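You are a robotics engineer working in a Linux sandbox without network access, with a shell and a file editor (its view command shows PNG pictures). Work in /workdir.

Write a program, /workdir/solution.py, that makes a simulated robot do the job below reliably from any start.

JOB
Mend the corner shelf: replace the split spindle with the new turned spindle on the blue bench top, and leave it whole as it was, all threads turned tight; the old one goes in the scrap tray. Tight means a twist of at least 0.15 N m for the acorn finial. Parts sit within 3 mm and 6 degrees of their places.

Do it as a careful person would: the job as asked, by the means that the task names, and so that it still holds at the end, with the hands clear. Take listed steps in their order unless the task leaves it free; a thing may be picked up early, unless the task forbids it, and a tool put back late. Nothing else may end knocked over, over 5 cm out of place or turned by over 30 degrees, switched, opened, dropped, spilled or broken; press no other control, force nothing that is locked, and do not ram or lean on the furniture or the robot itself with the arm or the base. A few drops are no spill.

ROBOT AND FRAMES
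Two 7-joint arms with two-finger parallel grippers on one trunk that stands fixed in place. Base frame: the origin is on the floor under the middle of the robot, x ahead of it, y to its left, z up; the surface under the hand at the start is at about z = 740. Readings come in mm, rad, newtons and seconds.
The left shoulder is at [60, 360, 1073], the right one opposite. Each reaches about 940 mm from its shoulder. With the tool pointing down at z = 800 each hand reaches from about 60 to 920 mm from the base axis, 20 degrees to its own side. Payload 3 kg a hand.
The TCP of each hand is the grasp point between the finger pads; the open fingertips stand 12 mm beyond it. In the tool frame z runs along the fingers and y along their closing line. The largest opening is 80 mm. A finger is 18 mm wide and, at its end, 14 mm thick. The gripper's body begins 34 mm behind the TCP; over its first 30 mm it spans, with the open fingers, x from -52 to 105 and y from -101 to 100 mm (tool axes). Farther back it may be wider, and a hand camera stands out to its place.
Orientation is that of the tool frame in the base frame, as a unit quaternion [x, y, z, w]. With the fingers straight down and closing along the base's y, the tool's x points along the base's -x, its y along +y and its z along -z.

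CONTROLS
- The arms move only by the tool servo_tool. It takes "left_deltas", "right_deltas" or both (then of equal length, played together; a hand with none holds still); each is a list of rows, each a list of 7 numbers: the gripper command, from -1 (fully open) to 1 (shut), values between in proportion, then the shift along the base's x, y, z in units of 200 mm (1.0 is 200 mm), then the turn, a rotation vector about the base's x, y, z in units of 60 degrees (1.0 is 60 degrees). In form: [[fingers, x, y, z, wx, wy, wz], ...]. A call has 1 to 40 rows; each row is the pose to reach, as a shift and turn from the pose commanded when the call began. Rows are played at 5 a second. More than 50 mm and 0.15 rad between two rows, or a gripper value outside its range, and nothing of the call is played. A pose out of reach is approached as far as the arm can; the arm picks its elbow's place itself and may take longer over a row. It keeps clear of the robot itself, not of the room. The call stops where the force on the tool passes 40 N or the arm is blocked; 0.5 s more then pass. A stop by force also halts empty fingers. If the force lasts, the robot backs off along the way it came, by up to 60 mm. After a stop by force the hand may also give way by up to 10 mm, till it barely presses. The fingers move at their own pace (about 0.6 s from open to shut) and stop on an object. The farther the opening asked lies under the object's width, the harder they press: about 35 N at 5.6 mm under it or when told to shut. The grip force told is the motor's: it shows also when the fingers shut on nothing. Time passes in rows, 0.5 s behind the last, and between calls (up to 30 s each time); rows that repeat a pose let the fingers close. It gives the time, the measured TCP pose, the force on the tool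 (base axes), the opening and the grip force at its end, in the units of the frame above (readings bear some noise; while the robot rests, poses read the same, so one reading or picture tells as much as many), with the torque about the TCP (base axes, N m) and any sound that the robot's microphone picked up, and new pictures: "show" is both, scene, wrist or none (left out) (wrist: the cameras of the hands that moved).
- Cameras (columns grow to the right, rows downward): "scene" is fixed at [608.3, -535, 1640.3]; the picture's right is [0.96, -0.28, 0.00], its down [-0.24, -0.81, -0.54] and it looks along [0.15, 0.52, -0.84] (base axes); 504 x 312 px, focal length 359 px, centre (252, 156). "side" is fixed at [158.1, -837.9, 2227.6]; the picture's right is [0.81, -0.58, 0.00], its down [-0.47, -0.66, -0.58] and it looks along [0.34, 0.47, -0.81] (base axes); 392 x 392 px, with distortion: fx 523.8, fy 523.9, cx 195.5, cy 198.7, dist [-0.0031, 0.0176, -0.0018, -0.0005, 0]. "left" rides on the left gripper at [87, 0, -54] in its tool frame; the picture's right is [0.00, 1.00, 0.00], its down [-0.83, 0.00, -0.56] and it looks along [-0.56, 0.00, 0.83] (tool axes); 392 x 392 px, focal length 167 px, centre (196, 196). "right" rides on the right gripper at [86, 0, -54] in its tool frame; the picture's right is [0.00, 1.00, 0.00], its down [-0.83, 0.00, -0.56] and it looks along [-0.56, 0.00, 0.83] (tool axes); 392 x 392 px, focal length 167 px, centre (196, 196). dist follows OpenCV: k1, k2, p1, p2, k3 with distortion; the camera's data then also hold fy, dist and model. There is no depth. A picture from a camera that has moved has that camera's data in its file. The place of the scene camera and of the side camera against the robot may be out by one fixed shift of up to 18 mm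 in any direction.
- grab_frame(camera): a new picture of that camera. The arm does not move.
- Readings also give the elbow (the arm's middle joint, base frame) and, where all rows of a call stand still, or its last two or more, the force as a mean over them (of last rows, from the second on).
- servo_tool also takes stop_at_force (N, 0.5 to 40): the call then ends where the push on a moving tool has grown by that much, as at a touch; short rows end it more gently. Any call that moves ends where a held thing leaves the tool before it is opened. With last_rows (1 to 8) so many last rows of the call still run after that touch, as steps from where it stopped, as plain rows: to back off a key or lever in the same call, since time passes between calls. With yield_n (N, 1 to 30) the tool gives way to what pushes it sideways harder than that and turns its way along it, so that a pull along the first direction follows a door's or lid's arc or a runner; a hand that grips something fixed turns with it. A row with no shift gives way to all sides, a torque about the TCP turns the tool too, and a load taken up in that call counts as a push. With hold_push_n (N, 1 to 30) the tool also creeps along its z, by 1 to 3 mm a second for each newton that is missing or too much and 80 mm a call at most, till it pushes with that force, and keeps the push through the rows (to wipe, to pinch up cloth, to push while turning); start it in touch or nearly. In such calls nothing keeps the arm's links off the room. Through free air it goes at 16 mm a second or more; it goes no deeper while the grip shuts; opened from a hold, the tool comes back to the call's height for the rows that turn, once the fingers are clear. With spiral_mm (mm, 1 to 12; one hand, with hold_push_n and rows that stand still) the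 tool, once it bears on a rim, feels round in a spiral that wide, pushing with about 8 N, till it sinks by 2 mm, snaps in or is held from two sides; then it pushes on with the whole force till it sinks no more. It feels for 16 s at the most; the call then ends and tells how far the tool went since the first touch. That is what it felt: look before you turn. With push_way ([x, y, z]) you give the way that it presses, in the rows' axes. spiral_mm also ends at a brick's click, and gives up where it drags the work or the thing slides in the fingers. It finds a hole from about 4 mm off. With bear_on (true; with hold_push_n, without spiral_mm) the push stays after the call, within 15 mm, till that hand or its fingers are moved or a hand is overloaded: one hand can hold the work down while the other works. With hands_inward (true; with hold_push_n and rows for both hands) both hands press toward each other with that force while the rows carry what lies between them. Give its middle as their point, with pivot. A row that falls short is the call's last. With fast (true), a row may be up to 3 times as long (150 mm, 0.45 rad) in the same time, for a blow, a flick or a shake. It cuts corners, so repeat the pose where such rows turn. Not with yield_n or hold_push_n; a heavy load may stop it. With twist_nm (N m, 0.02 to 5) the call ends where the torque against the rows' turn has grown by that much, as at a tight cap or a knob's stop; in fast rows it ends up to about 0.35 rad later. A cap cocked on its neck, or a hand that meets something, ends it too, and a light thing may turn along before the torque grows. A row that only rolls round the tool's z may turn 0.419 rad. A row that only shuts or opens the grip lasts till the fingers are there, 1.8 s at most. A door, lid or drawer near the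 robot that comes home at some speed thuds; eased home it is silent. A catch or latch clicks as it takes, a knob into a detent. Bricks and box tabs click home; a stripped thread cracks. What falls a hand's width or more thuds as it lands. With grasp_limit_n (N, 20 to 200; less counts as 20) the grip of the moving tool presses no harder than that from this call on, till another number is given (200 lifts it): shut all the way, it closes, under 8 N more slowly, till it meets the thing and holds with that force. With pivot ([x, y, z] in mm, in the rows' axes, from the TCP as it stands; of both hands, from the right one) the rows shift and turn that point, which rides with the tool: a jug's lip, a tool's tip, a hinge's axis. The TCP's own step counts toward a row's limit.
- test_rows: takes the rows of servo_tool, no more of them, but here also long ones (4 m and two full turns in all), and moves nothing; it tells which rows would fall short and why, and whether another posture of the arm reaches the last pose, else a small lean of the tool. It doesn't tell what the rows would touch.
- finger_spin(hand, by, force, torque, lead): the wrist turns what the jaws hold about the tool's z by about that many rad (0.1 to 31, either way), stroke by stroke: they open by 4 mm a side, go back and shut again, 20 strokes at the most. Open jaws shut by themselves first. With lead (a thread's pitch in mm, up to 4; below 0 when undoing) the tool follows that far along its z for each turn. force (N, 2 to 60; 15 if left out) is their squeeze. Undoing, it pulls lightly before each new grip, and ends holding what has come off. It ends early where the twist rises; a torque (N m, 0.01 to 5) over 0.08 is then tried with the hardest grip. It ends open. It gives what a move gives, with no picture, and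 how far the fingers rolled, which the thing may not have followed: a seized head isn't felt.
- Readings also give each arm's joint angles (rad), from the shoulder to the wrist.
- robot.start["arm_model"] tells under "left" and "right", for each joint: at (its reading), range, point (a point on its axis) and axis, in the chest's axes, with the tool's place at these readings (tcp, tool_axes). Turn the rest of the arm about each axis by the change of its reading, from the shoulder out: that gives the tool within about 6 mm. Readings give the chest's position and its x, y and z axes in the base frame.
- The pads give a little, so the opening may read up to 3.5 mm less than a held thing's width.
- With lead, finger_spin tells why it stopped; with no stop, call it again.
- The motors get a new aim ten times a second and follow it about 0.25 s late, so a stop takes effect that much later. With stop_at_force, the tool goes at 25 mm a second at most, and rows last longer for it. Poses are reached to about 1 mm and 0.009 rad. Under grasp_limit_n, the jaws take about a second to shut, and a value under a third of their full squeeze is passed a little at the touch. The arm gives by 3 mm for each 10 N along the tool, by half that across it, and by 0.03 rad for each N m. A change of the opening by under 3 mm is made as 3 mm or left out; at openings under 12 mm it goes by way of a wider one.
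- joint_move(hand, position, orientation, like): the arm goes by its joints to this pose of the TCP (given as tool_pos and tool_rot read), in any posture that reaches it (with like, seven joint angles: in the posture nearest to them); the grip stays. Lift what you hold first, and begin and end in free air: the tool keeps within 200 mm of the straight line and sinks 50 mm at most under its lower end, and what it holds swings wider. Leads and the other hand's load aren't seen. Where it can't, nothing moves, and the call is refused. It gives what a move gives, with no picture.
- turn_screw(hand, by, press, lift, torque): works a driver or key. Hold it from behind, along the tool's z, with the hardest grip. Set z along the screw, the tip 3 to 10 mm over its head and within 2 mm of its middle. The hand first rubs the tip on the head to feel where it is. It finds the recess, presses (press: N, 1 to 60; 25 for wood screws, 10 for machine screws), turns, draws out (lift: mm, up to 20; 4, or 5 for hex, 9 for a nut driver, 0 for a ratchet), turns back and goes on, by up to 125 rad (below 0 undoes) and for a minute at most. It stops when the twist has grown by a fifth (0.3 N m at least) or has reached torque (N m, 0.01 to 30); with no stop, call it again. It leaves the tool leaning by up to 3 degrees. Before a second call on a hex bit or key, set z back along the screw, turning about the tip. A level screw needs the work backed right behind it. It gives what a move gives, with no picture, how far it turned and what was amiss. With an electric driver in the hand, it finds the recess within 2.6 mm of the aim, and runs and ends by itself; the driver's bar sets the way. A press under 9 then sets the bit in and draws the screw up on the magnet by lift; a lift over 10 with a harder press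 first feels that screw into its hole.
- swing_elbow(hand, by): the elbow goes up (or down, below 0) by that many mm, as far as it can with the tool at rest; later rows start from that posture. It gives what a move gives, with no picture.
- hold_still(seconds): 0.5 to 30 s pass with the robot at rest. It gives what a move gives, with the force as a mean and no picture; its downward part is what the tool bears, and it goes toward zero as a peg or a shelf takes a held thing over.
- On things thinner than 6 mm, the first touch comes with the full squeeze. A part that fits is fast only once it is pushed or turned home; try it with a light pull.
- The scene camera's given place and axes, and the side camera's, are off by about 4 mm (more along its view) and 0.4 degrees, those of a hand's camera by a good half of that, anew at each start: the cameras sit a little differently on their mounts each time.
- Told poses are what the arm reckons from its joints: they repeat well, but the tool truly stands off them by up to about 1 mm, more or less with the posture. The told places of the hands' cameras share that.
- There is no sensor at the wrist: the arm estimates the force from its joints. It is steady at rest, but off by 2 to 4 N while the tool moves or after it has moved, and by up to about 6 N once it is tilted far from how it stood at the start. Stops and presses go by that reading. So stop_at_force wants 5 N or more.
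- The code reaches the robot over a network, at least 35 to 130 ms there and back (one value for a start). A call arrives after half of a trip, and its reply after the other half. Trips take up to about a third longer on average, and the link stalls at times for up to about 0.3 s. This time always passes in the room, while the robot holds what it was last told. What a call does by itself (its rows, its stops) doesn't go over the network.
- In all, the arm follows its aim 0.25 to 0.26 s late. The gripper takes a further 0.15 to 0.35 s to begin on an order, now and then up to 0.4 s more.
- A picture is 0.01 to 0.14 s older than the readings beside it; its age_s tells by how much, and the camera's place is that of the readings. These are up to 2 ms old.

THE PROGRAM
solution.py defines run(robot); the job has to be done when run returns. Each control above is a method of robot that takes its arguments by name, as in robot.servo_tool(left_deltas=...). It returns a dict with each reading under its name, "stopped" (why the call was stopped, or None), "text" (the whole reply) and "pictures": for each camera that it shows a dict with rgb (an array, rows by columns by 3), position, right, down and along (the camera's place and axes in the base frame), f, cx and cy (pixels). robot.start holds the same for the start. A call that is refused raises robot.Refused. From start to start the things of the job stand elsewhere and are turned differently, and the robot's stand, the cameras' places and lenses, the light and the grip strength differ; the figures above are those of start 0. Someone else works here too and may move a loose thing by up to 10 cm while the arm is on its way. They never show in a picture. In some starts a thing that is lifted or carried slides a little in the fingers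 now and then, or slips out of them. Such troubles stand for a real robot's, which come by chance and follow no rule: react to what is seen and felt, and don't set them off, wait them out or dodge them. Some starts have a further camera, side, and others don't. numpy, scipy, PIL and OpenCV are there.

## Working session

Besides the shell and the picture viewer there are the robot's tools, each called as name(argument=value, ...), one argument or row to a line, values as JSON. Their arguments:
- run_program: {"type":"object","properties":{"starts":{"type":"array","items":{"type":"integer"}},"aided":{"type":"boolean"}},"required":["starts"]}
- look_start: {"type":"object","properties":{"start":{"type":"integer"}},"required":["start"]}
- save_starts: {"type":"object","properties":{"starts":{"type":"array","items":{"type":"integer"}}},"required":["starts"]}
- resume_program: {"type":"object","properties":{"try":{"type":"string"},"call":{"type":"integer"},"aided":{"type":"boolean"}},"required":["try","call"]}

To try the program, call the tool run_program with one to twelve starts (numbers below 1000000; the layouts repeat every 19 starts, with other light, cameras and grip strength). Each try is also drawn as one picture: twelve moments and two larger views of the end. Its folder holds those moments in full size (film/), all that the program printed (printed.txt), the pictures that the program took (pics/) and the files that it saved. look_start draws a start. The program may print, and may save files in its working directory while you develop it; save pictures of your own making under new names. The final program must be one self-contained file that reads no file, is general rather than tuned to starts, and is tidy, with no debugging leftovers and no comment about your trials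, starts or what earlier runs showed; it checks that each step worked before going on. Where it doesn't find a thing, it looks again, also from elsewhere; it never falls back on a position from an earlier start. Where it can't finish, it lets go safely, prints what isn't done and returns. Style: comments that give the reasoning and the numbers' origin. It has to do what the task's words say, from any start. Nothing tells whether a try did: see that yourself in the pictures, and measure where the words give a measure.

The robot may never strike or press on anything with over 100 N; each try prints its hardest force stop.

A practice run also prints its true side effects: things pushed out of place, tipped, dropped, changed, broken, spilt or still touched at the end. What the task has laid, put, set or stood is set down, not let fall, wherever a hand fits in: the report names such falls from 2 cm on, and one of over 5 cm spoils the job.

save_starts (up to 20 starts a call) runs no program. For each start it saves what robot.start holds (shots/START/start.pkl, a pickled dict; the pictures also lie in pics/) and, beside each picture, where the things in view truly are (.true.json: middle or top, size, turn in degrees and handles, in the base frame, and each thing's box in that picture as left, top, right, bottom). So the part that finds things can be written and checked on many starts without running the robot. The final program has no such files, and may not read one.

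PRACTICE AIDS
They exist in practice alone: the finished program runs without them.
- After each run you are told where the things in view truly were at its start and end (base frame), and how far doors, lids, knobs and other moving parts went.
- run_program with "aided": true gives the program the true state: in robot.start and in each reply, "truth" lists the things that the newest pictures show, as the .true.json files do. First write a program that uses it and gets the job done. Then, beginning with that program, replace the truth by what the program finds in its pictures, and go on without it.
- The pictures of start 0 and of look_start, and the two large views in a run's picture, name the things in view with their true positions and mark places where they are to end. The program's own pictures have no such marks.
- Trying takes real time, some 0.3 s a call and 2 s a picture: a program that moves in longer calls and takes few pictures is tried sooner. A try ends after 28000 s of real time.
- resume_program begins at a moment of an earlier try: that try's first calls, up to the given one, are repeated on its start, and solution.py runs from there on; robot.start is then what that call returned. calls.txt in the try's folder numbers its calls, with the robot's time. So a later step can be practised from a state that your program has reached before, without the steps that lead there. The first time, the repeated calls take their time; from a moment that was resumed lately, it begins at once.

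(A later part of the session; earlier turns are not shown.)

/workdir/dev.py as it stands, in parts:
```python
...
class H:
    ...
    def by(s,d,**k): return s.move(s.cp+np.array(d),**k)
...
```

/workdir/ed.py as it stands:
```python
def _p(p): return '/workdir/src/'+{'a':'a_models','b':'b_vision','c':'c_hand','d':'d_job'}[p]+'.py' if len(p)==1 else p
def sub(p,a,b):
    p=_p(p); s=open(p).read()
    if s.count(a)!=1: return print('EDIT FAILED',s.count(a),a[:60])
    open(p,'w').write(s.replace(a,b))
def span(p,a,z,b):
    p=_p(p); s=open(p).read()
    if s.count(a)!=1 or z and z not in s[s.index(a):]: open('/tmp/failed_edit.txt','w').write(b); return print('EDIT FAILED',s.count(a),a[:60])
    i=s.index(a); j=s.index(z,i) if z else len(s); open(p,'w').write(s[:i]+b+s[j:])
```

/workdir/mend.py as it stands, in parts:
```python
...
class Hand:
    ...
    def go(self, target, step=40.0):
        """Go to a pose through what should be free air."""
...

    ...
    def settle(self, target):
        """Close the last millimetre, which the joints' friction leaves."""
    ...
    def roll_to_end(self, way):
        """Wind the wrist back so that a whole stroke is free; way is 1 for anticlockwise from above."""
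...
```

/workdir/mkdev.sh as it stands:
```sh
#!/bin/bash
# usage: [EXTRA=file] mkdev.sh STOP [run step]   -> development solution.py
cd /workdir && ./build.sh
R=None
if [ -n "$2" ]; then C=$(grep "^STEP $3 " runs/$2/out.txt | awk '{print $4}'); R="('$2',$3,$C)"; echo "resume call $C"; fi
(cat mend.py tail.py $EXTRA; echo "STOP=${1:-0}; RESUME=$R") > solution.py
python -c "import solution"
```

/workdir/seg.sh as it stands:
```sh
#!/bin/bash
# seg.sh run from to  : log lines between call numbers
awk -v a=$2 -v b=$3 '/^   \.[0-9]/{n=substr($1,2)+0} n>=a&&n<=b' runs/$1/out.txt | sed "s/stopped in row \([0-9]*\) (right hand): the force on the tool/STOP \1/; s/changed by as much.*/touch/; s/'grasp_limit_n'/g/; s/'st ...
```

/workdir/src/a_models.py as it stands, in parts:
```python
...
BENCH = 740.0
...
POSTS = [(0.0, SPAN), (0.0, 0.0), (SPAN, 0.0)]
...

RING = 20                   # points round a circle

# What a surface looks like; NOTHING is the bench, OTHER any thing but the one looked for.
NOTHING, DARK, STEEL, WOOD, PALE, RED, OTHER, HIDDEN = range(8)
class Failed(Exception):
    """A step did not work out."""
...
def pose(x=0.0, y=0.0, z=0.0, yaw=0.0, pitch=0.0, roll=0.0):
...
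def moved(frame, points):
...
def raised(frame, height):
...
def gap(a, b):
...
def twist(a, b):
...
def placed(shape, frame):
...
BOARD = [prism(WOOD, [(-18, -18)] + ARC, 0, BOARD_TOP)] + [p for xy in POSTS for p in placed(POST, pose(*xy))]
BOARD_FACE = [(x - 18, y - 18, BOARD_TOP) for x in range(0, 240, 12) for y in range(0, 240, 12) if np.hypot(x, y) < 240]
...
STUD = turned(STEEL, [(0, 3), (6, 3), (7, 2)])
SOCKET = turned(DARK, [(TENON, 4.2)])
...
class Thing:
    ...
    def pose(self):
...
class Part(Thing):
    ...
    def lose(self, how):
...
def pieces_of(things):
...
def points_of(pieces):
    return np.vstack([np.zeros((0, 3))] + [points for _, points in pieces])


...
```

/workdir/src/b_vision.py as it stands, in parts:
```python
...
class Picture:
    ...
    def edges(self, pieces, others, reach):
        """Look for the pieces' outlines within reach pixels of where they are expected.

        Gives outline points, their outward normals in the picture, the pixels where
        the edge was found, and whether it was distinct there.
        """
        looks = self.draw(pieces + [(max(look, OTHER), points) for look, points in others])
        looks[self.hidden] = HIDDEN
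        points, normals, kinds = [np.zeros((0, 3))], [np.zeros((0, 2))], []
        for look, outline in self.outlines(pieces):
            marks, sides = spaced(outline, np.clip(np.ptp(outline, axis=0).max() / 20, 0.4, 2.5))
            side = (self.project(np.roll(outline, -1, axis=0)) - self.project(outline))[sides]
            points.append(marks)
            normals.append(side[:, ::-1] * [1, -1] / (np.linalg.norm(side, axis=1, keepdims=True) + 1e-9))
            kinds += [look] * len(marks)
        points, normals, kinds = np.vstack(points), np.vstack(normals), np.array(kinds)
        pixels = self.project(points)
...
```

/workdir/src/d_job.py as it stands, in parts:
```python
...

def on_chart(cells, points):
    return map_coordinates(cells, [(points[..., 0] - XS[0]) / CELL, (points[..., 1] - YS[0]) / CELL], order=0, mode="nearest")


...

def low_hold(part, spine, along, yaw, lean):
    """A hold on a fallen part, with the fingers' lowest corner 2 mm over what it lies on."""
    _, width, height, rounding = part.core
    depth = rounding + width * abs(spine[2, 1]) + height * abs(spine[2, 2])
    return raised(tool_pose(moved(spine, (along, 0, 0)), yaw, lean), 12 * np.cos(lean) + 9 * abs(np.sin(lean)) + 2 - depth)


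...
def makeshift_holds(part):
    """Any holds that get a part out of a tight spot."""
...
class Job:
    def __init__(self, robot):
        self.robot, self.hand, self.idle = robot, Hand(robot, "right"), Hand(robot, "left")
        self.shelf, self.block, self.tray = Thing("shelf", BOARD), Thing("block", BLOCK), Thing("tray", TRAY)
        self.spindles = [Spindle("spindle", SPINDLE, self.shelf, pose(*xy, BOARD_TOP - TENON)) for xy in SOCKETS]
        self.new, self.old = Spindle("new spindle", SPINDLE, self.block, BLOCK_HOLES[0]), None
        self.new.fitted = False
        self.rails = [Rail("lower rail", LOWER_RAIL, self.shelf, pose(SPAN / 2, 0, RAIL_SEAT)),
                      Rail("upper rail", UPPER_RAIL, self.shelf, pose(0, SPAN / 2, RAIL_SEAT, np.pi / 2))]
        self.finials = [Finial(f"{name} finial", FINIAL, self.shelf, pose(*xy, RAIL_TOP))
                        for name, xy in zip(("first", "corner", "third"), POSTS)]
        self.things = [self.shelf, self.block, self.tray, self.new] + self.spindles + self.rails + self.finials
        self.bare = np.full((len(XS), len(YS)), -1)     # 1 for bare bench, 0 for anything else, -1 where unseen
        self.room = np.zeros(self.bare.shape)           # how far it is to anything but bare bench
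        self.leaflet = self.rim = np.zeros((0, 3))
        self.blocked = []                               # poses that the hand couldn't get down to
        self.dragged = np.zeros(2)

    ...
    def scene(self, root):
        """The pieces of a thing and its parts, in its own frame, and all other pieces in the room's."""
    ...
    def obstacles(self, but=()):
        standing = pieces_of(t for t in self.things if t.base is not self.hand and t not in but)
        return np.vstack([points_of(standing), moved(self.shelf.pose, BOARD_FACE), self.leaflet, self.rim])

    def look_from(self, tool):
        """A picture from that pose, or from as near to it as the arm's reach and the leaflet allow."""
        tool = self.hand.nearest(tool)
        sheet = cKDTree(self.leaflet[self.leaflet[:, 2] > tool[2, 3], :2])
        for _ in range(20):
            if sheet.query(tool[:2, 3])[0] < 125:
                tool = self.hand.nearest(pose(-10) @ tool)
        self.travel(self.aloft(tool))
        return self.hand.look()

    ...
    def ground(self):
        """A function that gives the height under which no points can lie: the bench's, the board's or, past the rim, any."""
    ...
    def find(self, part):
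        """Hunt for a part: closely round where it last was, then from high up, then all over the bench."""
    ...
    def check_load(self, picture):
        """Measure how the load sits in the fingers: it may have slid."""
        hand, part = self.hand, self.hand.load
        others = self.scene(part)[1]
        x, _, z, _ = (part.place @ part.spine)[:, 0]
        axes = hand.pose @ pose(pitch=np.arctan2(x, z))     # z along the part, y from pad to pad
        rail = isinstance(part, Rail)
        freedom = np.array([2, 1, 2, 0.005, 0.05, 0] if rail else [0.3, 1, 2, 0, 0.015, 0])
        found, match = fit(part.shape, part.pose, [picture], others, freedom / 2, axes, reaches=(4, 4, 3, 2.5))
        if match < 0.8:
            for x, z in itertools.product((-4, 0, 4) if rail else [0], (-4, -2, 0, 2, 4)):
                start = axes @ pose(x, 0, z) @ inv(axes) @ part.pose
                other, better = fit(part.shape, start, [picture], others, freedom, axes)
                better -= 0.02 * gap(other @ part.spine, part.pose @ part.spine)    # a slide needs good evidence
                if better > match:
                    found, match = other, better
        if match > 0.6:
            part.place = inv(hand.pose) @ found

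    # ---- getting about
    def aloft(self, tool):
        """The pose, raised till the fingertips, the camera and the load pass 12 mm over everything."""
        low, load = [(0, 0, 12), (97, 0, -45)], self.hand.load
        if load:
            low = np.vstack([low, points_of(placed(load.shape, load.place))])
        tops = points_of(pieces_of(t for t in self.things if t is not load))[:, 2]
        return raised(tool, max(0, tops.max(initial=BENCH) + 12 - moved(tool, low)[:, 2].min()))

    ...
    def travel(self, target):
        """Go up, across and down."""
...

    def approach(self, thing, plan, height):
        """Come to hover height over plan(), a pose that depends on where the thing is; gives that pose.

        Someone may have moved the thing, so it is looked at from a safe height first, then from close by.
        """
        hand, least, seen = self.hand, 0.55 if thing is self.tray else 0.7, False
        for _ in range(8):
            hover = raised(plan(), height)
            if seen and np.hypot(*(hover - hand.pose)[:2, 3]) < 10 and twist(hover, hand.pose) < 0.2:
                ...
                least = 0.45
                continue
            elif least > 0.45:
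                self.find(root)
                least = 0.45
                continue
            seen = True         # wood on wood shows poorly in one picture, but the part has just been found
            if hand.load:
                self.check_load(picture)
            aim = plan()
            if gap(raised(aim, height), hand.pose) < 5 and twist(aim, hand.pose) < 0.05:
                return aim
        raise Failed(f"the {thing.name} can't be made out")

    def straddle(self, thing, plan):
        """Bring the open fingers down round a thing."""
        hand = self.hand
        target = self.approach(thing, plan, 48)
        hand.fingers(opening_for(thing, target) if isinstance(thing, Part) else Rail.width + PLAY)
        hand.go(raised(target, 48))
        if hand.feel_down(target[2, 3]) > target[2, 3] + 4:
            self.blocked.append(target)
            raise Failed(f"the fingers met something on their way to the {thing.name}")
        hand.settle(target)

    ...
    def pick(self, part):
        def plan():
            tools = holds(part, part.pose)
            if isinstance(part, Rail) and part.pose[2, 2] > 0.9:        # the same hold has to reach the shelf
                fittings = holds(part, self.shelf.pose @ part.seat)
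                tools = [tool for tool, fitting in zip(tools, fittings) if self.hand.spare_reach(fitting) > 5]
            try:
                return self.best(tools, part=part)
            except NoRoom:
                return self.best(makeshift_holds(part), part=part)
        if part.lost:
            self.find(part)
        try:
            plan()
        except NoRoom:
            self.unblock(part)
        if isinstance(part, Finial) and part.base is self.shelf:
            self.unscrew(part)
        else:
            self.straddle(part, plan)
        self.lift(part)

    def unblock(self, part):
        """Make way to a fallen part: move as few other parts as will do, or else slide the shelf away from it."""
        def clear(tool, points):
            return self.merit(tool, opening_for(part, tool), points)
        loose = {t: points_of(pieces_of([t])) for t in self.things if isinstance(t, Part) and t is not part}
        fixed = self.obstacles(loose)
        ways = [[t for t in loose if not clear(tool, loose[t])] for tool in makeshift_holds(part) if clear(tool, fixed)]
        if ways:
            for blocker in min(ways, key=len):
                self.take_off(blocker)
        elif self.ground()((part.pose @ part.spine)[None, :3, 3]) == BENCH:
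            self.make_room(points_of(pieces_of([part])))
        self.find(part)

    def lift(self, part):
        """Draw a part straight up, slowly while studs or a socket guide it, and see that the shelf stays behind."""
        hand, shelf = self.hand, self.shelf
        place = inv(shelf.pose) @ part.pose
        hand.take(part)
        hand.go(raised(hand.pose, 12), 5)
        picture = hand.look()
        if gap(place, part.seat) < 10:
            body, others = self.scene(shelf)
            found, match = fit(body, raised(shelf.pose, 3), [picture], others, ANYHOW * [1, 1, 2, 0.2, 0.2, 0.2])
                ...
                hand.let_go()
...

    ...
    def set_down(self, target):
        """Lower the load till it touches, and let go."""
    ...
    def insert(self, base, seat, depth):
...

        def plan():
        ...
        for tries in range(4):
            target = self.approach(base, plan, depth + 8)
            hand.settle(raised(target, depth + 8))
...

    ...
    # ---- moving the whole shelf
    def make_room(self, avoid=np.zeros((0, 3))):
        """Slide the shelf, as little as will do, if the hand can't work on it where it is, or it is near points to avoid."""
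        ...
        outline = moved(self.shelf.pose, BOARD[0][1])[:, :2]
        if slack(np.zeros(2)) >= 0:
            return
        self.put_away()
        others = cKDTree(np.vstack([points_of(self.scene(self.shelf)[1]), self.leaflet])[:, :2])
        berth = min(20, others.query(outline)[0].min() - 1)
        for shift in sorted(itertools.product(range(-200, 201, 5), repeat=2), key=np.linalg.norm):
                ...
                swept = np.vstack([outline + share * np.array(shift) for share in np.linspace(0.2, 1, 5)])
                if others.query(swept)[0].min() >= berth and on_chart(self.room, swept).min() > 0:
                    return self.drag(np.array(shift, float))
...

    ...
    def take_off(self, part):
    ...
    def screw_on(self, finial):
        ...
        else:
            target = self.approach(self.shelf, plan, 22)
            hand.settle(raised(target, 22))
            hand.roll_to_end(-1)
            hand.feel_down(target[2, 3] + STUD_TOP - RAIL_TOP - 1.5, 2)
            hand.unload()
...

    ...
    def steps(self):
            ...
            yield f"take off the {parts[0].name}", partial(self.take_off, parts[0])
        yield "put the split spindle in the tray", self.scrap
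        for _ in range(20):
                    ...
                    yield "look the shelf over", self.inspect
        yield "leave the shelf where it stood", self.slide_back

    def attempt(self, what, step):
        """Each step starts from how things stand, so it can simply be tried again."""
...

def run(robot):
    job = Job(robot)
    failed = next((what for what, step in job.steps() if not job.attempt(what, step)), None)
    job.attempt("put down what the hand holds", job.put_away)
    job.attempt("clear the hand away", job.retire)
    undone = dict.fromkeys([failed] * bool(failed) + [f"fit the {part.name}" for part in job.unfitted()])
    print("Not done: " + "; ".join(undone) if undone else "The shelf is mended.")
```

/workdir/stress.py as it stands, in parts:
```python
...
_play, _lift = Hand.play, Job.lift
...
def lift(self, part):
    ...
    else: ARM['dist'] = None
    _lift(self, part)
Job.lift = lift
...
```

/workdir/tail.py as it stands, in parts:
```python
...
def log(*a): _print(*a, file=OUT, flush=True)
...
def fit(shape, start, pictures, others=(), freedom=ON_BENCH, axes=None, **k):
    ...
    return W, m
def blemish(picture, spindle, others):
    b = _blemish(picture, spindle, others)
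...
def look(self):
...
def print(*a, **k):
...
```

```bash
cd /workdir && ./seg.sh 026_start0 204 247 150; cat slips.py | head -30
```

```text
 .204 433s r 2 [715.5, -359.8, 807.1] q3 0.538 q7 -2.627 F [0.2, 0.1, -0.7] w 35.7 0.0 
 .205 434s r 2 [715.6, -359.8, 807.1] q3 0.543 q7 -2.641 F [0.5, -0.1, -0.9] w 35.7 0.1 
 .206 434s r 2 [715.6, -359.9, 807.2] q3 0.543 q7 -2.632 F [0.0, 0.2, -1.2] w 35.7 0.1 
 .207 436s r 1 [715.5, -359.9, 807.2] q3 0.543 q7 -2.632 F [0.0, 0.2, -1.1] w 13.6 34.8 {g: 200} 
 .208 437s r 4 [715.6, -359.5, 818.9] q3 0.552 q7 -2.632 F [-0.3, -0.5, -1.8] w 13.6 35.1 
 inhand@209 turned spindle [-0.5 0.6 17.9] tilt 0
 fit@209 held spindle 0.81 [-0.54 -0.16 56.56] err (([ 0.26, 0.69, -0.66]), 'tilt', 0.1, 0) 
 .210 439s r 4 [715.4, -359.3, 839.3] q3 0.576 q7 -2.649 F [0.0, -0.5, 2.1] w 0.0 27.2 stopped in row 4 (right hand): the held thing left the tool; th
PRINT Trying to fit the new spindle: the new spindle slipped out of the fingers
 .211 440s r 1 [715.3, -359.3, 839.2] q3 0.576 q7 -2.649 F [0.0, -0.7, 0.3] w 22.1 0.1 {g: 200} 
 .212 441s r 3 [715.7, -359.6, 868.9] q3 0.602 q7 -2.665 F [-1.0, -0.4, -1.9] w 22.1 0.0 
 .213 443s r 1 [715.4, -359.4, 869.0] q3 0.606 q7 -2.669 F [0.8, 0.0, -0.5] w 79.9 0.1 {g: 200} 
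 .214 444s r 3 [740.2, -359.3, 890.1] q3 0.634 q7 -2.85 F [-0.9, -1.3, -1.3] w 79.9 0.1 
 .216 447s r 13 [715.0, -384.2, 890.3] q3 0.363 q7 -1.45 F [-0.7, -1.7, -0.4] w 79.9 0.1 
 .218 450s r 13 [689.9, -358.7, 889.5] q3 0.094 q7 0.047 F [0.0, -0.8, -1.5] w 79.9 0.1 
 .220 454s r 13 [714.8, -333.1, 890.6] q3 -0.173 q7 1.531 F [-1.1, -1.7, -0.7] w 79.9 0.2 
 fit@215 shelf 0.95 [ 770.07 -246.08 740. 96.12] err [-0.22 -0.37 0.27] 
 fit@215 block 0.96 [ 715.71 -359.97 740. -89.89] err (([0.71, 0.03, 0. ]), 'tilt', 0.0, 0) 
 fit@215 rail 0.99 [ 646.36 -497.19 740.01 150.43] err (([ 0.63, -0.2 , 0.01]), 'tilt', 0.0, 0) 
 hunt@215 new spindle 0.92 [ 715.78 -359.91 750.95 -84.5 ] err (([ 0.78, -0.02, -0.05]), 'tilt', 0.2, 0) 11s
 .222 467s r 2 [716.0, -360.6, 868.7] q3 -0.178 q7 1.487 F [-0.5, -0.5, 0.7] w 79.9 0.2 
 fit@223 block 0.99 [ 715.82 -359.41 740. -90.08] err (([0.82, 0.59, 0. ]), 'tilt', 0.0, 0) 
 .224 468s r 2 [716.1, -359.5, 855.0] q3 -0.175 q7 1.485 F [-1.0, -1.5, -0.2] w 79.9 0.0 
 fit@225 block 0.98 [ 715.83 -359.87 740. -90.05] err (([0.83, 0.13, 0. ]), 'tilt', 0.0, 0) 
 .226 470s r 1 [716.1, -359.5, 854.9] q3 -0.169 q7 1.478 F [-0.7, -1.9, -0.6] w 36.7 0.0 {g: 200} 
 .227 473s r 10 [715.5, -359.6, 807.4] q3 -0.157 q7 1.466 F [-0.1, -0.2, 0.6] w 36.7 0.1 {saf: 6} 
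 .228 474s r 2 [716.6, -359.5, 806.6] q3 -0.162 q7 1.475 F [0.3, 0.5, 0.2] w 36.7 0.1 
 .229 474s r 2 [715.7, -360.0, 807.0] q3 -0.157 q7 1.466 F [-0.9, -0.4, -1.8] w 36.7 0.0 
 .230 476s r 1 [715.7, -360.0, 807.1] q3 -0.157 q7 1.466 F [-0.9, -0.4, -1.6] w 13.6 35.2 {g: 200} 
 .231 477s r 4 [715.7, -359.6, 819.0] q3 -0.161 q7 1.468 F [-0.7, -0.3, 0.5] w 12.9 34.7 
 inhand@232 turned spindle [-0.5 -0.7 30. ] tilt 1
 fit@232 held spindle 0.18 [-0.17 0.45 55.81] err (([ 1.17, 0.51, 12.19]), 'tilt', 0.1, 1) 
 fit@232 held spindle 0.67 [ 4.26 0.2 60.22] err (([0.92, 2.2 , 7.7 ]), 'tilt', 4.1, 1) 
 fit@232 held spindle 0.67 [ 4.23 0.2 60.26] err (([0.93, 2.11, 7.66]), 'tilt', 4.2, 1) 
 fit@232 held spindle 0.67 [ 4.18 0.21 60.32] err (([0.94, 2. , 7.59]), 'tilt', 4.3, 1) 
 fit@232 held spindle 0.68 [ 4.12 0.22 60.39] err (([0.94, 1.88, 7.52]), 'tilt', 4.4, 1) 
 fit@232 held spindle 0.48 [-0.08 -0.1 50.94] err (([ 0.62, 0.53, 17.06]), 'tilt', 0.1, 1) 
 .233 479s r 4 [715.3, -360.1, 838.5] q3 -0.169 q7 1.471 F [0.2, -0.7, -1.0] w 12.9 35.5 
 .234 480s r 4 [715.1, -360.3, 913.7] q3 -0.192 q7 1.489 F [-0.7, -1.3, 0.1] w 12.9 34.5 
 .235 482s r 5 [715.4, -359.9, 912.8] q3 -0.106 q7 0.997 F [0.9, -0.5, -0.3] w 12.9 35.2 
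 .236 484s r 5 [791.8, -264.0, 913.3] q3 -0.075 q7 1.145 F [-0.4, -0.9, -1.0] w 12.9 34.6 
 .237 485s r 4 [779.8, -145.7, 912.6] q3 -0.058 q7 1.307 F [-0.9, -0.5, -0.2] w 12.9 34.3 
 .238 486s r 2 [759.1, -148.2, 913.3] q3 -0.024 q7 1.326 F [0.5, -1.1, 0.2] w 12.9 34.6 
 inhand@239 turned spindle [-0.7 -0.6 30.3] tilt 1
 fit@239 shelf 0.87 [ 771.12 -245.58 740. 96. ] err [0.96 0.28 0.15] 
 fit@239 held spindle 0.25 [-0.06 -0.14 56.43] err (([-0.02, 0.86, 11.87]), 'tilt', 0.2, 1) 
 fit@239 held spindle 0.95 [-0.55 -0.15 68.13] err (([0.09, 0.74, 0.17]), 'tilt', 0.6, 1) 
 fit@239 held spindle 0.83 [-0.21 -0.25 67.52] err (([-0.07, 0.8 , 0.78]), 'tilt', 0.3, 1) 
 fit@239 held spindle 0.82 [-0.18 -0.25 67.46] err (([-0.08, 0.81, 0.84]), 'tilt', 0.3, 1) 
 fit@239 held spindle 0.86 [-0.28 -0.23 67.64] err (([-0.04, 0.79, 0.66]), 'tilt', 0.4, 1) 
 fit@239 held spindle 0.44 [-0.06 0.03 50.91] err (([ 0.11, 0.93, 17.39]), 'tilt', 0.2, 1) 
 .240 489s r 5 [761.6, -148.4, 836.0] q3 -0.023 q7 1.318 F [0.2, 0.4, -1.0] w 12.9 35.0 
 inhand@241 turned spindle [-0.4 -0.8 30. ] tilt 1
 fit@241 shelf 0.88 [ 770.79 -245.51 740. 95.99] err [0.64 0.36 0.13] 
 fit@241 held spindle 0.63 [-0.62 -0.15 67.93] err (([0.42, 0.54, 0.07]), 'tilt', 0.4, 1) 
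 fit@241 held spindle 0.61 [-0.7 -0.15 68.1 ] err (([ 0.44, 0.5 , -0.1 ]), 'tilt', 0.4, 1) 
 fit@241 held spindle 0.61 [-0.61 -0.12 68.06] err (([ 0.44, 0.56, -0.06]), 'tilt', 0.4, 1) 
 fit@241 held spindle 0.64 [-0.58 -0.12 67.97] err (([0.43, 0.58, 0.03]), 'tilt', 0.3, 1) 
 fit@241 held spindle 0.63 [-0.55 -0.14 67.8 ] err (([0.4, 0.6, 0.2]), 'tilt', 0.3, 1) 
 fit@241 held spindle 0.62 [-0.45 -0.13 67.67] err (([0.38, 0.64, 0.32]), 'tilt', 0.3, 1) 
 .242 491s r 2 [760.8, -147.1, 835.9] q3 -0.017 q7 1.319 F [0.0, -0.7, -0.9] w 12.9 35.3 
 .243 492s r 2 [760.5, -148.2, 835.6] q3 -0.017 q7 1.314 F [0.7, -0.6, -0.7] w 12.9 35.4 
 .244 493s r 2 [760.7, -147.2, 836.1] q3 -0.024 q7 1.328 F [1.0, -0.6, -0.5] w 12.9 34.9 
 .245 495s r 8 [760.7, -147.6, 820.3] q3 -0.024 q7 1.326 F [-0.7, -1.2, 1.9] w 12.9 35.3 {saf: 6} 
 .246 496s r 1 [760.8, -147.4, 818.1] q3 -0.024 q7 1.326 F [-0.3, 0.0, -1.1] w 35.0 0.2 {g: 200} 
STEP 10 call 246 real 534: fit the lower rail
 .247 497s r 4 [760.7, -147.2, 869.4] q3 -0.028 q7 1.328 F [-0.3, 0.0, -2.3] w 35.0 0.1 
from dev import *
import glob,sys
for d in sorted(glob.glob(sys.argv[1])):
    L=readlog(d); s=''
    for n,k,v in L:
        if 'right_tool_pos' in v:
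            p=np.array(v['right_tool_pos']); w=v['right_grip_width']
            if v['stopped']: s+=f" [stop z{p[2]} {v['stopped'][30:50] if 'force' not in v['stopped'] else ''}]"
        elif w<20:
            t=min(things(v,'turned'),key=lambda t:np.linalg.norm(t['centre']-p))
            s+=f" {np.round(t['centre']-p).astype(int)}t{t['tilt']}w{w}"
    print(d[5:],s)
```

```bash
cd /workdir && python - <<'E'
from ed import *
sub('d','''        standing = pieces_of(t for t in self.things if t.base is not self.hand and t not in but)
        return np.vstack([points_of(standing), moved(self.shelf.pose, BOARD_FACE), self.leaflet, self.rim])''',
'''        standing = pieces_of(t for t in self.things if t.base is not self.hand and t not in but)
        face = NO_POINTS if self.shelf in but else moved(self.shelf.pose, BOARD_FACE)
        return np.vstack([points_of(standing), face, self.leaflet, self.rim])''')
sub('a','''RING = 20                   # points round a circle
''','''RING = 20                   # points round a circle
NO_POINTS = np.zeros((0, 3))
''')
sub('a','np.vstack([np.zeros((0, 3))] + ','np.vstack([NO_POINTS] + ')
sub('b','[np.zeros((0, 3))], [np.zeros((0, 2))]','[NO_POINTS], [np.zeros((0, 2))]')
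sub('d','self.leaflet = self.rim = np.zeros((0, 3))','self.leaflet = self.rim = NO_POINTS')
span('d','''        """Measure how the load sits in the fingers''','    # ---- getting about','''        """Measure how the load sits in the fingers, as it may have slid; gives the match."""
        hand, part = self.hand, self.hand.load
        others = self.scene(part)[1]
        x, _, z, _ = (part.place @ part.spine)[:, 0]
        axes = hand.pose @ pose(pitch=np.arctan2(x, z))     # z along the part, y from pad to pad
        rail = isinstance(part, Rail)
        freedom = np.array([2, 1, 2, 0.005, 0.05, 0] if rail else [0.3, 1, 2, 0, 0.015, 0])
        found, match = fit(part.shape, part.pose, [picture], others, freedom / 2, axes, reaches=(4, 4, 3, 2.5))
        if match < 0.8:
            for along, down in itertools.product((-4, 0, 4) if rail else [0], range(-4, 13, 2)):
                start = raised(axes @ pose(z=along) @ inv(axes) @ part.pose, -down)
                other, better = fit(part.shape, start, [picture], others, freedom, axes)
                better -= 0.02 * gap(other @ part.spine, part.pose @ part.spine)    # a slide needs good evidence
                if better > match:
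                    found, match = other, better
        if match > 0.55:
            part.place = inv(hand.pose) @ found
        return match

''')
span('d','    def approach(self','    def straddle','''    def approach(self, thing, plan, height, marks=()):
        """Come to hover height over plan(), a pose that depends on where the thing is; gives that pose.

        Someone may have moved the thing, so it is looked at from a safe height first, then from close by.
        """
        hand, least = self.hand, 0.55 if thing is self.tray else 0.7
        for tries in range(8):
            hover = raised(plan(), height)
            if tries and np.hypot(*(hover - hand.pose)[:2, 3]) < 10 and twist(hover, hand.pose) < 0.2:
                hand.go(hover, 25)
            else:
                self.travel(self.aloft(hover))
            picture, root = hand.look(), thing.root
            body, others = self.scene(root)
            place, match = fit(body, root.pose, [picture], others)
            if match >= least:
                root.place = place
                for mark in placed(marks, place):
                    root.place = pinpoint(mark, picture) @ place
            elif least > 0.45 or not isinstance(root, Part):    # a part just found on the board may show poorly
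                (self.find if isinstance(root, Part) else self.seek)(root)
                least = 0.45
                continue
            if hand.load:
                self.check_load(picture)
            aim = plan()
            if gap(raised(aim, height), hand.pose) < 5 and twist(aim, hand.pose) < 0.05:
                return aim
        raise Failed(f"the {thing.name} can't be made out")

''')
sub('d','''        if part.lost:
            self.find(part)
        try:''','''        # A loose rail that is moved along its length at the last moment still gets caught, but in the wrong place.
        least = 0.7 * (isinstance(part, Rail) and not part.base and not part.lost)
        if part.lost:
            self.find(part)
        try:''')
sub('d','        self.lift(part)\n','        self.lift(part, least)\n')
span('d','        fixed = self.obstacles(loose)','''        hand, shelf = self.hand, self.shelf
        place = inv''','''        fixed, around = self.obstacles(loose), self.obstacles([*loose, self.shelf])
        tools = [tool for tool in makeshift_holds(part) if clear(tool, around)]
        ways = [[t for t in loose if not clear(tool, loose[t])] for tool in tools if clear(tool, fixed)]
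        if ways:
            for blocker in min(ways, key=len):
                self.take_off(blocker)
        elif tools and self.ground()((part.pose @ part.spine)[None, :3, 3]) == BENCH:
            self.make_room(points_of(pieces_of([part])))
        self.find(part)

    def lift(self, part, least):
        """Draw a part straight up, slowly while studs or a socket guide it.

        The shelf has to stay behind, and the part has to show in the fingers with at least that match.
        """
''')
sub('d','''        self.check_load(picture)
        hand.go(raised(hand.pose, 20), 8)''','''        if self.check_load(picture) < least:
            self.set_down(raised(hand.pose, -12))
            raise part.lose("doesn't sit in the fingers as it should")
        hand.go(raised(hand.pose, 20), 8)''')
sub('d','''            target = self.approach(base, plan, depth + 8)''','''            target = self.approach(base, plan, depth + 8, placed(SOCKET * isinstance(part, Spindle), seat))''')
sub('d','''            target = self.approach(self.shelf, plan, 22)
            hand.settle(raised(target, 22))
            hand.roll_to_end(-1)
''','''            # From any lower, the stud's tip would mirror the finial and be hard to see.
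            target = self.approach(self.shelf, plan, 48, placed(STUD, finial.seat))
            hand.go(raised(target, 22), 10)
            hand.settle(raised(target, 22))
            hand.roll_to_end(-1)
''')
span('d','    def make_room','''        if slack(np.zeros(2)) >= 0:''','''    def make_room(self, avoid=None):
        """Slide the shelf, as little as will do, to where the hand can work on it, and 50 mm farther from any points."""
        def slack(shift):
            posts = moved(self.shelf.pose, [(*xy, 0) for xy in POSTS])[:, :2] + shift
            reaches = np.linalg.norm(posts - self.hand.shoulder[:2], axis=1)
            slacks = [765 - reaches.max(), reaches.min() - 335, distance(sheet, posts) - 118]
            if avoid is not None:
                slacks.append(distance(avoid, outline + shift) - distance(avoid, outline) - 40)
            return min(slacks)
        # Turning a finial swings the camera round at 107 mm, 150 mm over the bench.
        sheet = self.leaflet[self.leaflet[:, 2] > BENCH + 130]
        outline = moved(self.shelf.pose, BOARD[0][1])[:, :2]
''')
sub('d','''        others = cKDTree(np.vstack([points_of(self.scene(self.shelf)[1]), self.leaflet])[:, :2])
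        berth = min(20, others.query(outline)[0].min() - 1)''','''        others = np.vstack([points_of(self.scene(self.shelf)[1]), self.leaflet])
        berth = min(20, distance(others, outline) - 1)''')
sub('d','others.query(swept)[0].min() >= berth','distance(others, swept) >= berth')
sub('d','''def low_hold(''','''def distance(points, spots):
    """The least distance in plan."""
    return cKDTree(points[:, :2]).query(spots)[0].min()


def low_hold(''')
sub('d','''        sheet = cKDTree(self.leaflet[self.leaflet[:, 2] > tool[2, 3], :2])
        for _ in range(20):
            if sheet.query(tool[:2, 3])[0] < 125:''','''        sheet = self.leaflet[self.leaflet[:, 2] > tool[2, 3]]
        for _ in range(20):
            if distance(sheet, [tool[:2, 3]]) < 125:''')
span('d','def run(robot):',None,'''def run(robot):
    job = Job(robot)
    failed = next((what for what, step in job.steps() if not job.attempt(what, step)), None)
    job.attempt("put down what the hand holds", job.put_away)
    job.attempt("clear the hand away", job.retire)
    undone = [failed] * bool(failed) + [SCRAP] * (job.old in [None, *job.things])
    undone += [f"fit the {part.name}" for part in job.things if isinstance(part, Part) and not part.fitted and part is not job.old]
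    undone += [SLIDE_BACK] * bool(job.dragged.any())
    print("Not done: " + "; ".join(dict.fromkeys(undone)) if undone else "The shelf is mended.")
''')
sub('d','yield "put the split spindle in the tray", self.scrap','yield SCRAP, self.scrap')
sub('d','yield "leave the shelf where it stood", self.slide_back','yield SLIDE_BACK, self.slide_back')
sub('d','''

def on_chart(''','''SCRAP, SLIDE_BACK = "put the split spindle in the tray", "leave the shelf where it stood"


def on_chart(''')
sub('tail.py','def blemish(','''_pinpoint = pinpoint
def pinpoint(piece, picture):
    s = _pinpoint(piece, picture); log(f"  pinpoint@{picture.n}", s[:2, 3]); return s
def blemish(''')
sub('stress.py','def lift(self, part):','def lift(self, part, least):')
sub('stress.py','_lift(self, part)','_lift(self, part, least)')
E
grep -n "lift" drill.py; sed -n 1,16p src/d_job.py; ./mkdev.sh 0
```

```text
# ------------------------------------------------------------------- the job
YAWS = np.radians(np.arange(0, 360, 10))
TIPPING = -0.82             # the lean at which the back of the hand all but touches the bench
STOOPING = 0.55             # the lean at which its camera does
LAYING = -0.61              # the lean at which its back clears the tray's rim
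CELL = 5.0
XS, YS = np.arange(150, 1100, CELL), np.arange(-900, 600, CELL)
# Spots to look at that between them show all the bench in reach.
OUTLOOKS = list(np.array([(620, -150), (620, 200), (500, -480), (400, -150), (780, -400)]))
SCRAP, SLIDE_BACK = "put the split spindle in the tray", "leave the shelf where it stood"


def on_chart(cells, points):
    return map_coordinates(cells, [(points[..., 0] - XS[0]) / CELL, (points[..., 1] - YS[0]) / CELL], order=0, mode="nearest")
```

run_program(
  starts=[0,42,45,10],
  aided=true,
)

```text
start 0: the program ran to its end; ended at 992 s after 463 calls; force stops 0; side effects: none; picture: runs/027_start0/film.png
truly, at the start (base frame, mm): galleried corner shelf middle [727.0, -126.0, 793.0], turned 96.0 degrees; turned spindle middle [833.0, -167.0, 790.0], turned 96.0 degrees; turned spindle middle [715.0, -360.0, 789.0], turned -90.0 degrees; turned spindle middle [823.0, -69.0, 790.0], turned 96.0 degrees; turned spindle middle [790.0, -221.0, 790.0], turned 96.0 degrees; turned spindle middle [741.0, -226.0, 790.0], turned 96.0 degrees; turned spindle middle [692.0, -231.0, 790.0], turned 96.0 degrees; lower gallery rail middle [828.0, -116.0, 829.0], turned 96.0 degrees; upper gallery rail middle [739.0, -226.0, 829.0], turned -174.0 degrees; acorn finial middle [839.0, -216.0, 857.0], turned 96.0 degrees; acorn finial middle [818.0, -20.0, 857.0], turned 96.0 degrees; acorn finial middle [643.0, -237.0, 857.0], turned 96.0 degrees; split spindle middle [828.0, -118.0, 790.0], turned 96.0 degrees; scrap tray top [715.0, 230.0, 744.0], turned -90.0 degrees; scrap tray middle [715.0, 230.0, 757.0], turned -90.0 degrees
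truly, at the end (base frame, mm): galleried corner shelf middle [727.0, -126.0, 793.0], turned 96.0 degrees; turned spindle middle [833.0, -167.0, 790.0], turned 95.0 degrees; turned spindle middle [828.0, -118.0, 790.0], turned -109.0 degrees; turned spindle middle [823.0, -69.0, 790.0], turned 96.0 degrees; turned spindle middle [789.0, -221.0, 790.0], turned 96.0 degrees; turned spindle middle [740.0, -226.0, 790.0], turned 96.0 degrees; turned spindle middle [691.0, -231.0, 790.0], turned 95.0 degrees; lower gallery rail middle [828.0, -117.0, 829.0], turned 96.0 degrees; upper gallery rail middle [738.0, -227.0, 829.0], turned -174.0 degrees; acorn finial middle [838.0, -216.0, 857.0], turned 137.0 degrees; acorn finial middle [818.0, -20.0, 857.0], turned -13.0 degrees; acorn finial middle [642.0, -236.0, 857.0], turned -167.0 degrees; split spindle middle [710.0, 227.0, 752.0], turned -60.0 degrees; scrap tray top [716.0, 231.0, 744.0], turned -90.0 degrees
Trying to take off the third finial: the third finial slipped out of the fingers
The shelf is mended.

start 42: the program ran to its end; ended at 859 s after 375 calls; force stops 0; side effects: none; picture: runs/027_start42/film.png
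truly, at the start (base frame, mm): galleried corner shelf middle [654.0, -129.0, 793.0], turned 105.0 degrees; turned spindle middle [766.0, -153.0, 790.0], turned 105.0 degrees; turned spindle middle [665.0, -310.0, 789.0], turned -90.0 degrees; turned spindle middle [740.0, -58.0, 790.0], turned 105.0 degrees; turned spindle middle [731.0, -213.0, 790.0], turned 105.0 degrees; turned spindle middle [683.0, -226.0, 790.0], turned 105.0 degrees; turned spindle middle [636.0, -239.0, 790.0], turned 105.0 degrees; lower gallery rail middle [752.0, -104.0, 829.0], turned 105.0 degrees; upper gallery rail middle [681.0, -227.0, 829.0], turned -165.0 degrees; acorn finial middle [778.0, -201.0, 857.0], turned 105.0 degrees; acorn finial middle [727.0, -10.0, 857.0], turned 105.0 degrees; acorn finial middle [588.0, -252.0, 857.0], turned 105.0 degrees; split spindle middle [753.0, -105.0, 790.0], turned 105.0 degrees; scrap tray top [665.0, 280.0, 744.0], turned -90.0 degrees; scrap tray middle [665.0, 280.0, 757.0], turned -90.0 degrees
truly, at the end (base frame, mm): galleried corner shelf middle [650.0, -131.0, 793.0], turned 104.0 degrees; turned spindle middle [761.0, -156.0, 790.0], turned 104.0 degrees; turned spindle middle [749.0, -108.0, 790.0], turned -100.0 degrees; turned spindle middle [737.0, -60.0, 790.0], turned 105.0 degrees; turned spindle middle [726.0, -216.0, 790.0], turned 104.0 degrees; turned spindle middle [678.0, -228.0, 790.0], turned 104.0 degrees; turned spindle middle [630.0, -241.0, 790.0], turned 104.0 degrees; lower gallery rail middle [748.0, -106.0, 829.0], turned 105.0 degrees; upper gallery rail middle [677.0, -229.0, 829.0], turned -166.0 degrees; acorn finial middle [774.0, -204.0, 857.0], turned 168.0 degrees; acorn finial middle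 [724.0, -13.0, 857.0], turned 158.0 degrees; acorn finial middle [583.0, -253.0, 857.0], turned -150.0 degrees; split spindle middle [662.0, 279.0, 752.0], turned 120.0 degrees; scrap tray top [667.0, 281.0, 744.0], turned -90.0 degrees
The shelf is mended.

start 45: the program ran to its end; ended at 846 s after 374 calls; force stops 0; side effects: none; picture: runs/027_start45/film.png
truly, at the start (base frame, mm): galleried corner shelf middle [471.0, 4.0, 793.0], turned 104.0 degrees; turned spindle middle [582.0, -22.0, 790.0], turned 104.0 degrees; turned spindle middle [615.0, -260.0, 789.0], turned -90.0 degrees; turned spindle middle [558.0, 74.0, 790.0], turned 104.0 degrees; turned spindle middle [546.0, -81.0, 790.0], turned 104.0 degrees; turned spindle middle [499.0, -94.0, 790.0], turned 104.0 degrees; turned spindle middle [451.0, -106.0, 790.0], turned 104.0 degrees; lower gallery rail middle [569.0, 28.0, 829.0], turned 104.0 degrees; upper gallery rail middle [497.0, -94.0, 829.0], turned -166.0 degrees; acorn finial middle [594.0, -69.0, 857.0], turned 104.0 degrees; acorn finial middle [546.0, 122.0, 857.0], turned 104.0 degrees; acorn finial middle [403.0, -118.0, 857.0], turned 104.0 degrees; split spindle middle [570.0, 26.0, 790.0], turned 104.0 degrees; scrap tray top [761.0, 138.0, 744.0], turned -93.0 degrees; scrap tray middle [761.0, 138.0, 757.0], turned -93.0 degrees
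truly, at the end (base frame, mm): galleried corner shelf middle [468.0, 2.0, 793.0], turned 104.0 degrees; turned spindle middle [579.0, -24.0, 790.0], turned 104.0 degrees; turned spindle middle [567.0, 24.0, 790.0], turned -110.0 degrees; turned spindle middle [555.0, 72.0, 790.0], turned 104.0 degrees; turned spindle middle [543.0, -84.0, 790.0], turned 104.0 degrees; turned spindle middle [495.0, -96.0, 790.0], turned 103.0 degrees; turned spindle middle [447.0, -107.0, 790.0], turned 103.0 degrees; lower gallery rail middle [567.0, 26.0, 829.0], turned 104.0 degrees; upper gallery rail middle [493.0, -96.0, 829.0], turned -166.0 degrees; acorn finial middle [591.0, -72.0, 857.0], turned 169.0 degrees; acorn finial middle [544.0, 119.0, 857.0], turned 125.0 degrees; acorn finial middle [399.0, -119.0, 857.0], turned -6.0 degrees; split spindle middle [757.0, 136.0, 752.0], turned -70.0 degrees; scrap tray top [762.0, 139.0, 744.0], turned -94.0 degrees
The shelf is mended.

start 10: the program ran to its end; ended at 704 s after 384 calls; force stops 0; side effects: none; picture: runs/027_start10/film.png
truly, at the start (base frame, mm): galleried corner shelf middle [506.0, -24.0, 793.0], turned -147.0 degrees; turned spindle middle [494.0, 89.0, 790.0], turned -147.0 degrees; turned spindle middle [665.0, -310.0, 789.0], turned -90.0 degrees; turned spindle middle [412.0, 35.0, 790.0], turned -147.0 degrees; turned spindle middle [563.0, 74.0, 790.0], turned -147.0 degrees; turned spindle middle [590.0, 33.0, 790.0], turned -147.0 degrees; turned spindle middle [617.0, -8.0, 790.0], turned -147.0 degrees; lower gallery rail middle [451.0, 61.0, 829.0], turned -147.0 degrees; upper gallery rail middle [591.0, 31.0, 829.0], turned -57.0 degrees; acorn finial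 middle [536.0, 116.0, 857.0], turned -147.0 degrees; acorn finial middle [371.0, 8.0, 857.0], turned -147.0 degrees; acorn finial middle [643.0, -49.0, 857.0], turned -147.0 degrees; split spindle middle [453.0, 62.0, 790.0], turned -147.0 degrees; scrap tray top [809.0, 50.0, 744.0], turned 36.0 degrees
truly, at the end (base frame, mm): galleried corner shelf middle [505.0, -23.0, 793.0], turned -146.0 degrees; turned spindle middle [492.0, 90.0, 790.0], turned -146.0 degrees; turned spindle middle [451.0, 63.0, 790.0], turned -51.0 degrees; turned spindle middle [410.0, 35.0, 790.0], turned -146.0 degrees; turned spindle middle [560.0, 76.0, 790.0], turned -147.0 degrees; turned spindle middle [587.0, 35.0, 790.0], turned -147.0 degrees; turned spindle middle [615.0, -6.0, 790.0], turned -147.0 degrees; lower gallery rail middle [449.0, 61.0, 829.0], turned -146.0 degrees; upper gallery rail middle [650.0, -318.0, 770.0], turned -166.0 degrees; acorn finial middle [525.0, -175.0, 759.0], turned 104.0 degrees; acorn finial middle [400.0, 200.0, 759.0], turned 117.0 degrees; acorn finial middle [451.0, -150.0, 759.0], turned 137.0 degrees; split spindle middle [797.0, 45.0, 752.0], turned -60.0 degrees; scrap tray top [809.0, 51.0, 744.0], turned 36.0 degrees
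Trying to fit the upper rail: the upper rail doesn't go home
Trying to fit the upper rail: the upper rail slipped out of the fingers
Trying to fit the upper rail: there is no place to slide the shelf to
Trying to fit the upper rail: there is no place to slide the shelf to
Trying to fit the upper rail: there is no place to slide the shelf to
Trying to fit the upper rail: there is no place to slide the shelf to
Not done: fit the upper rail; fit the first finial; fit the corner finial; fit the third finial
```

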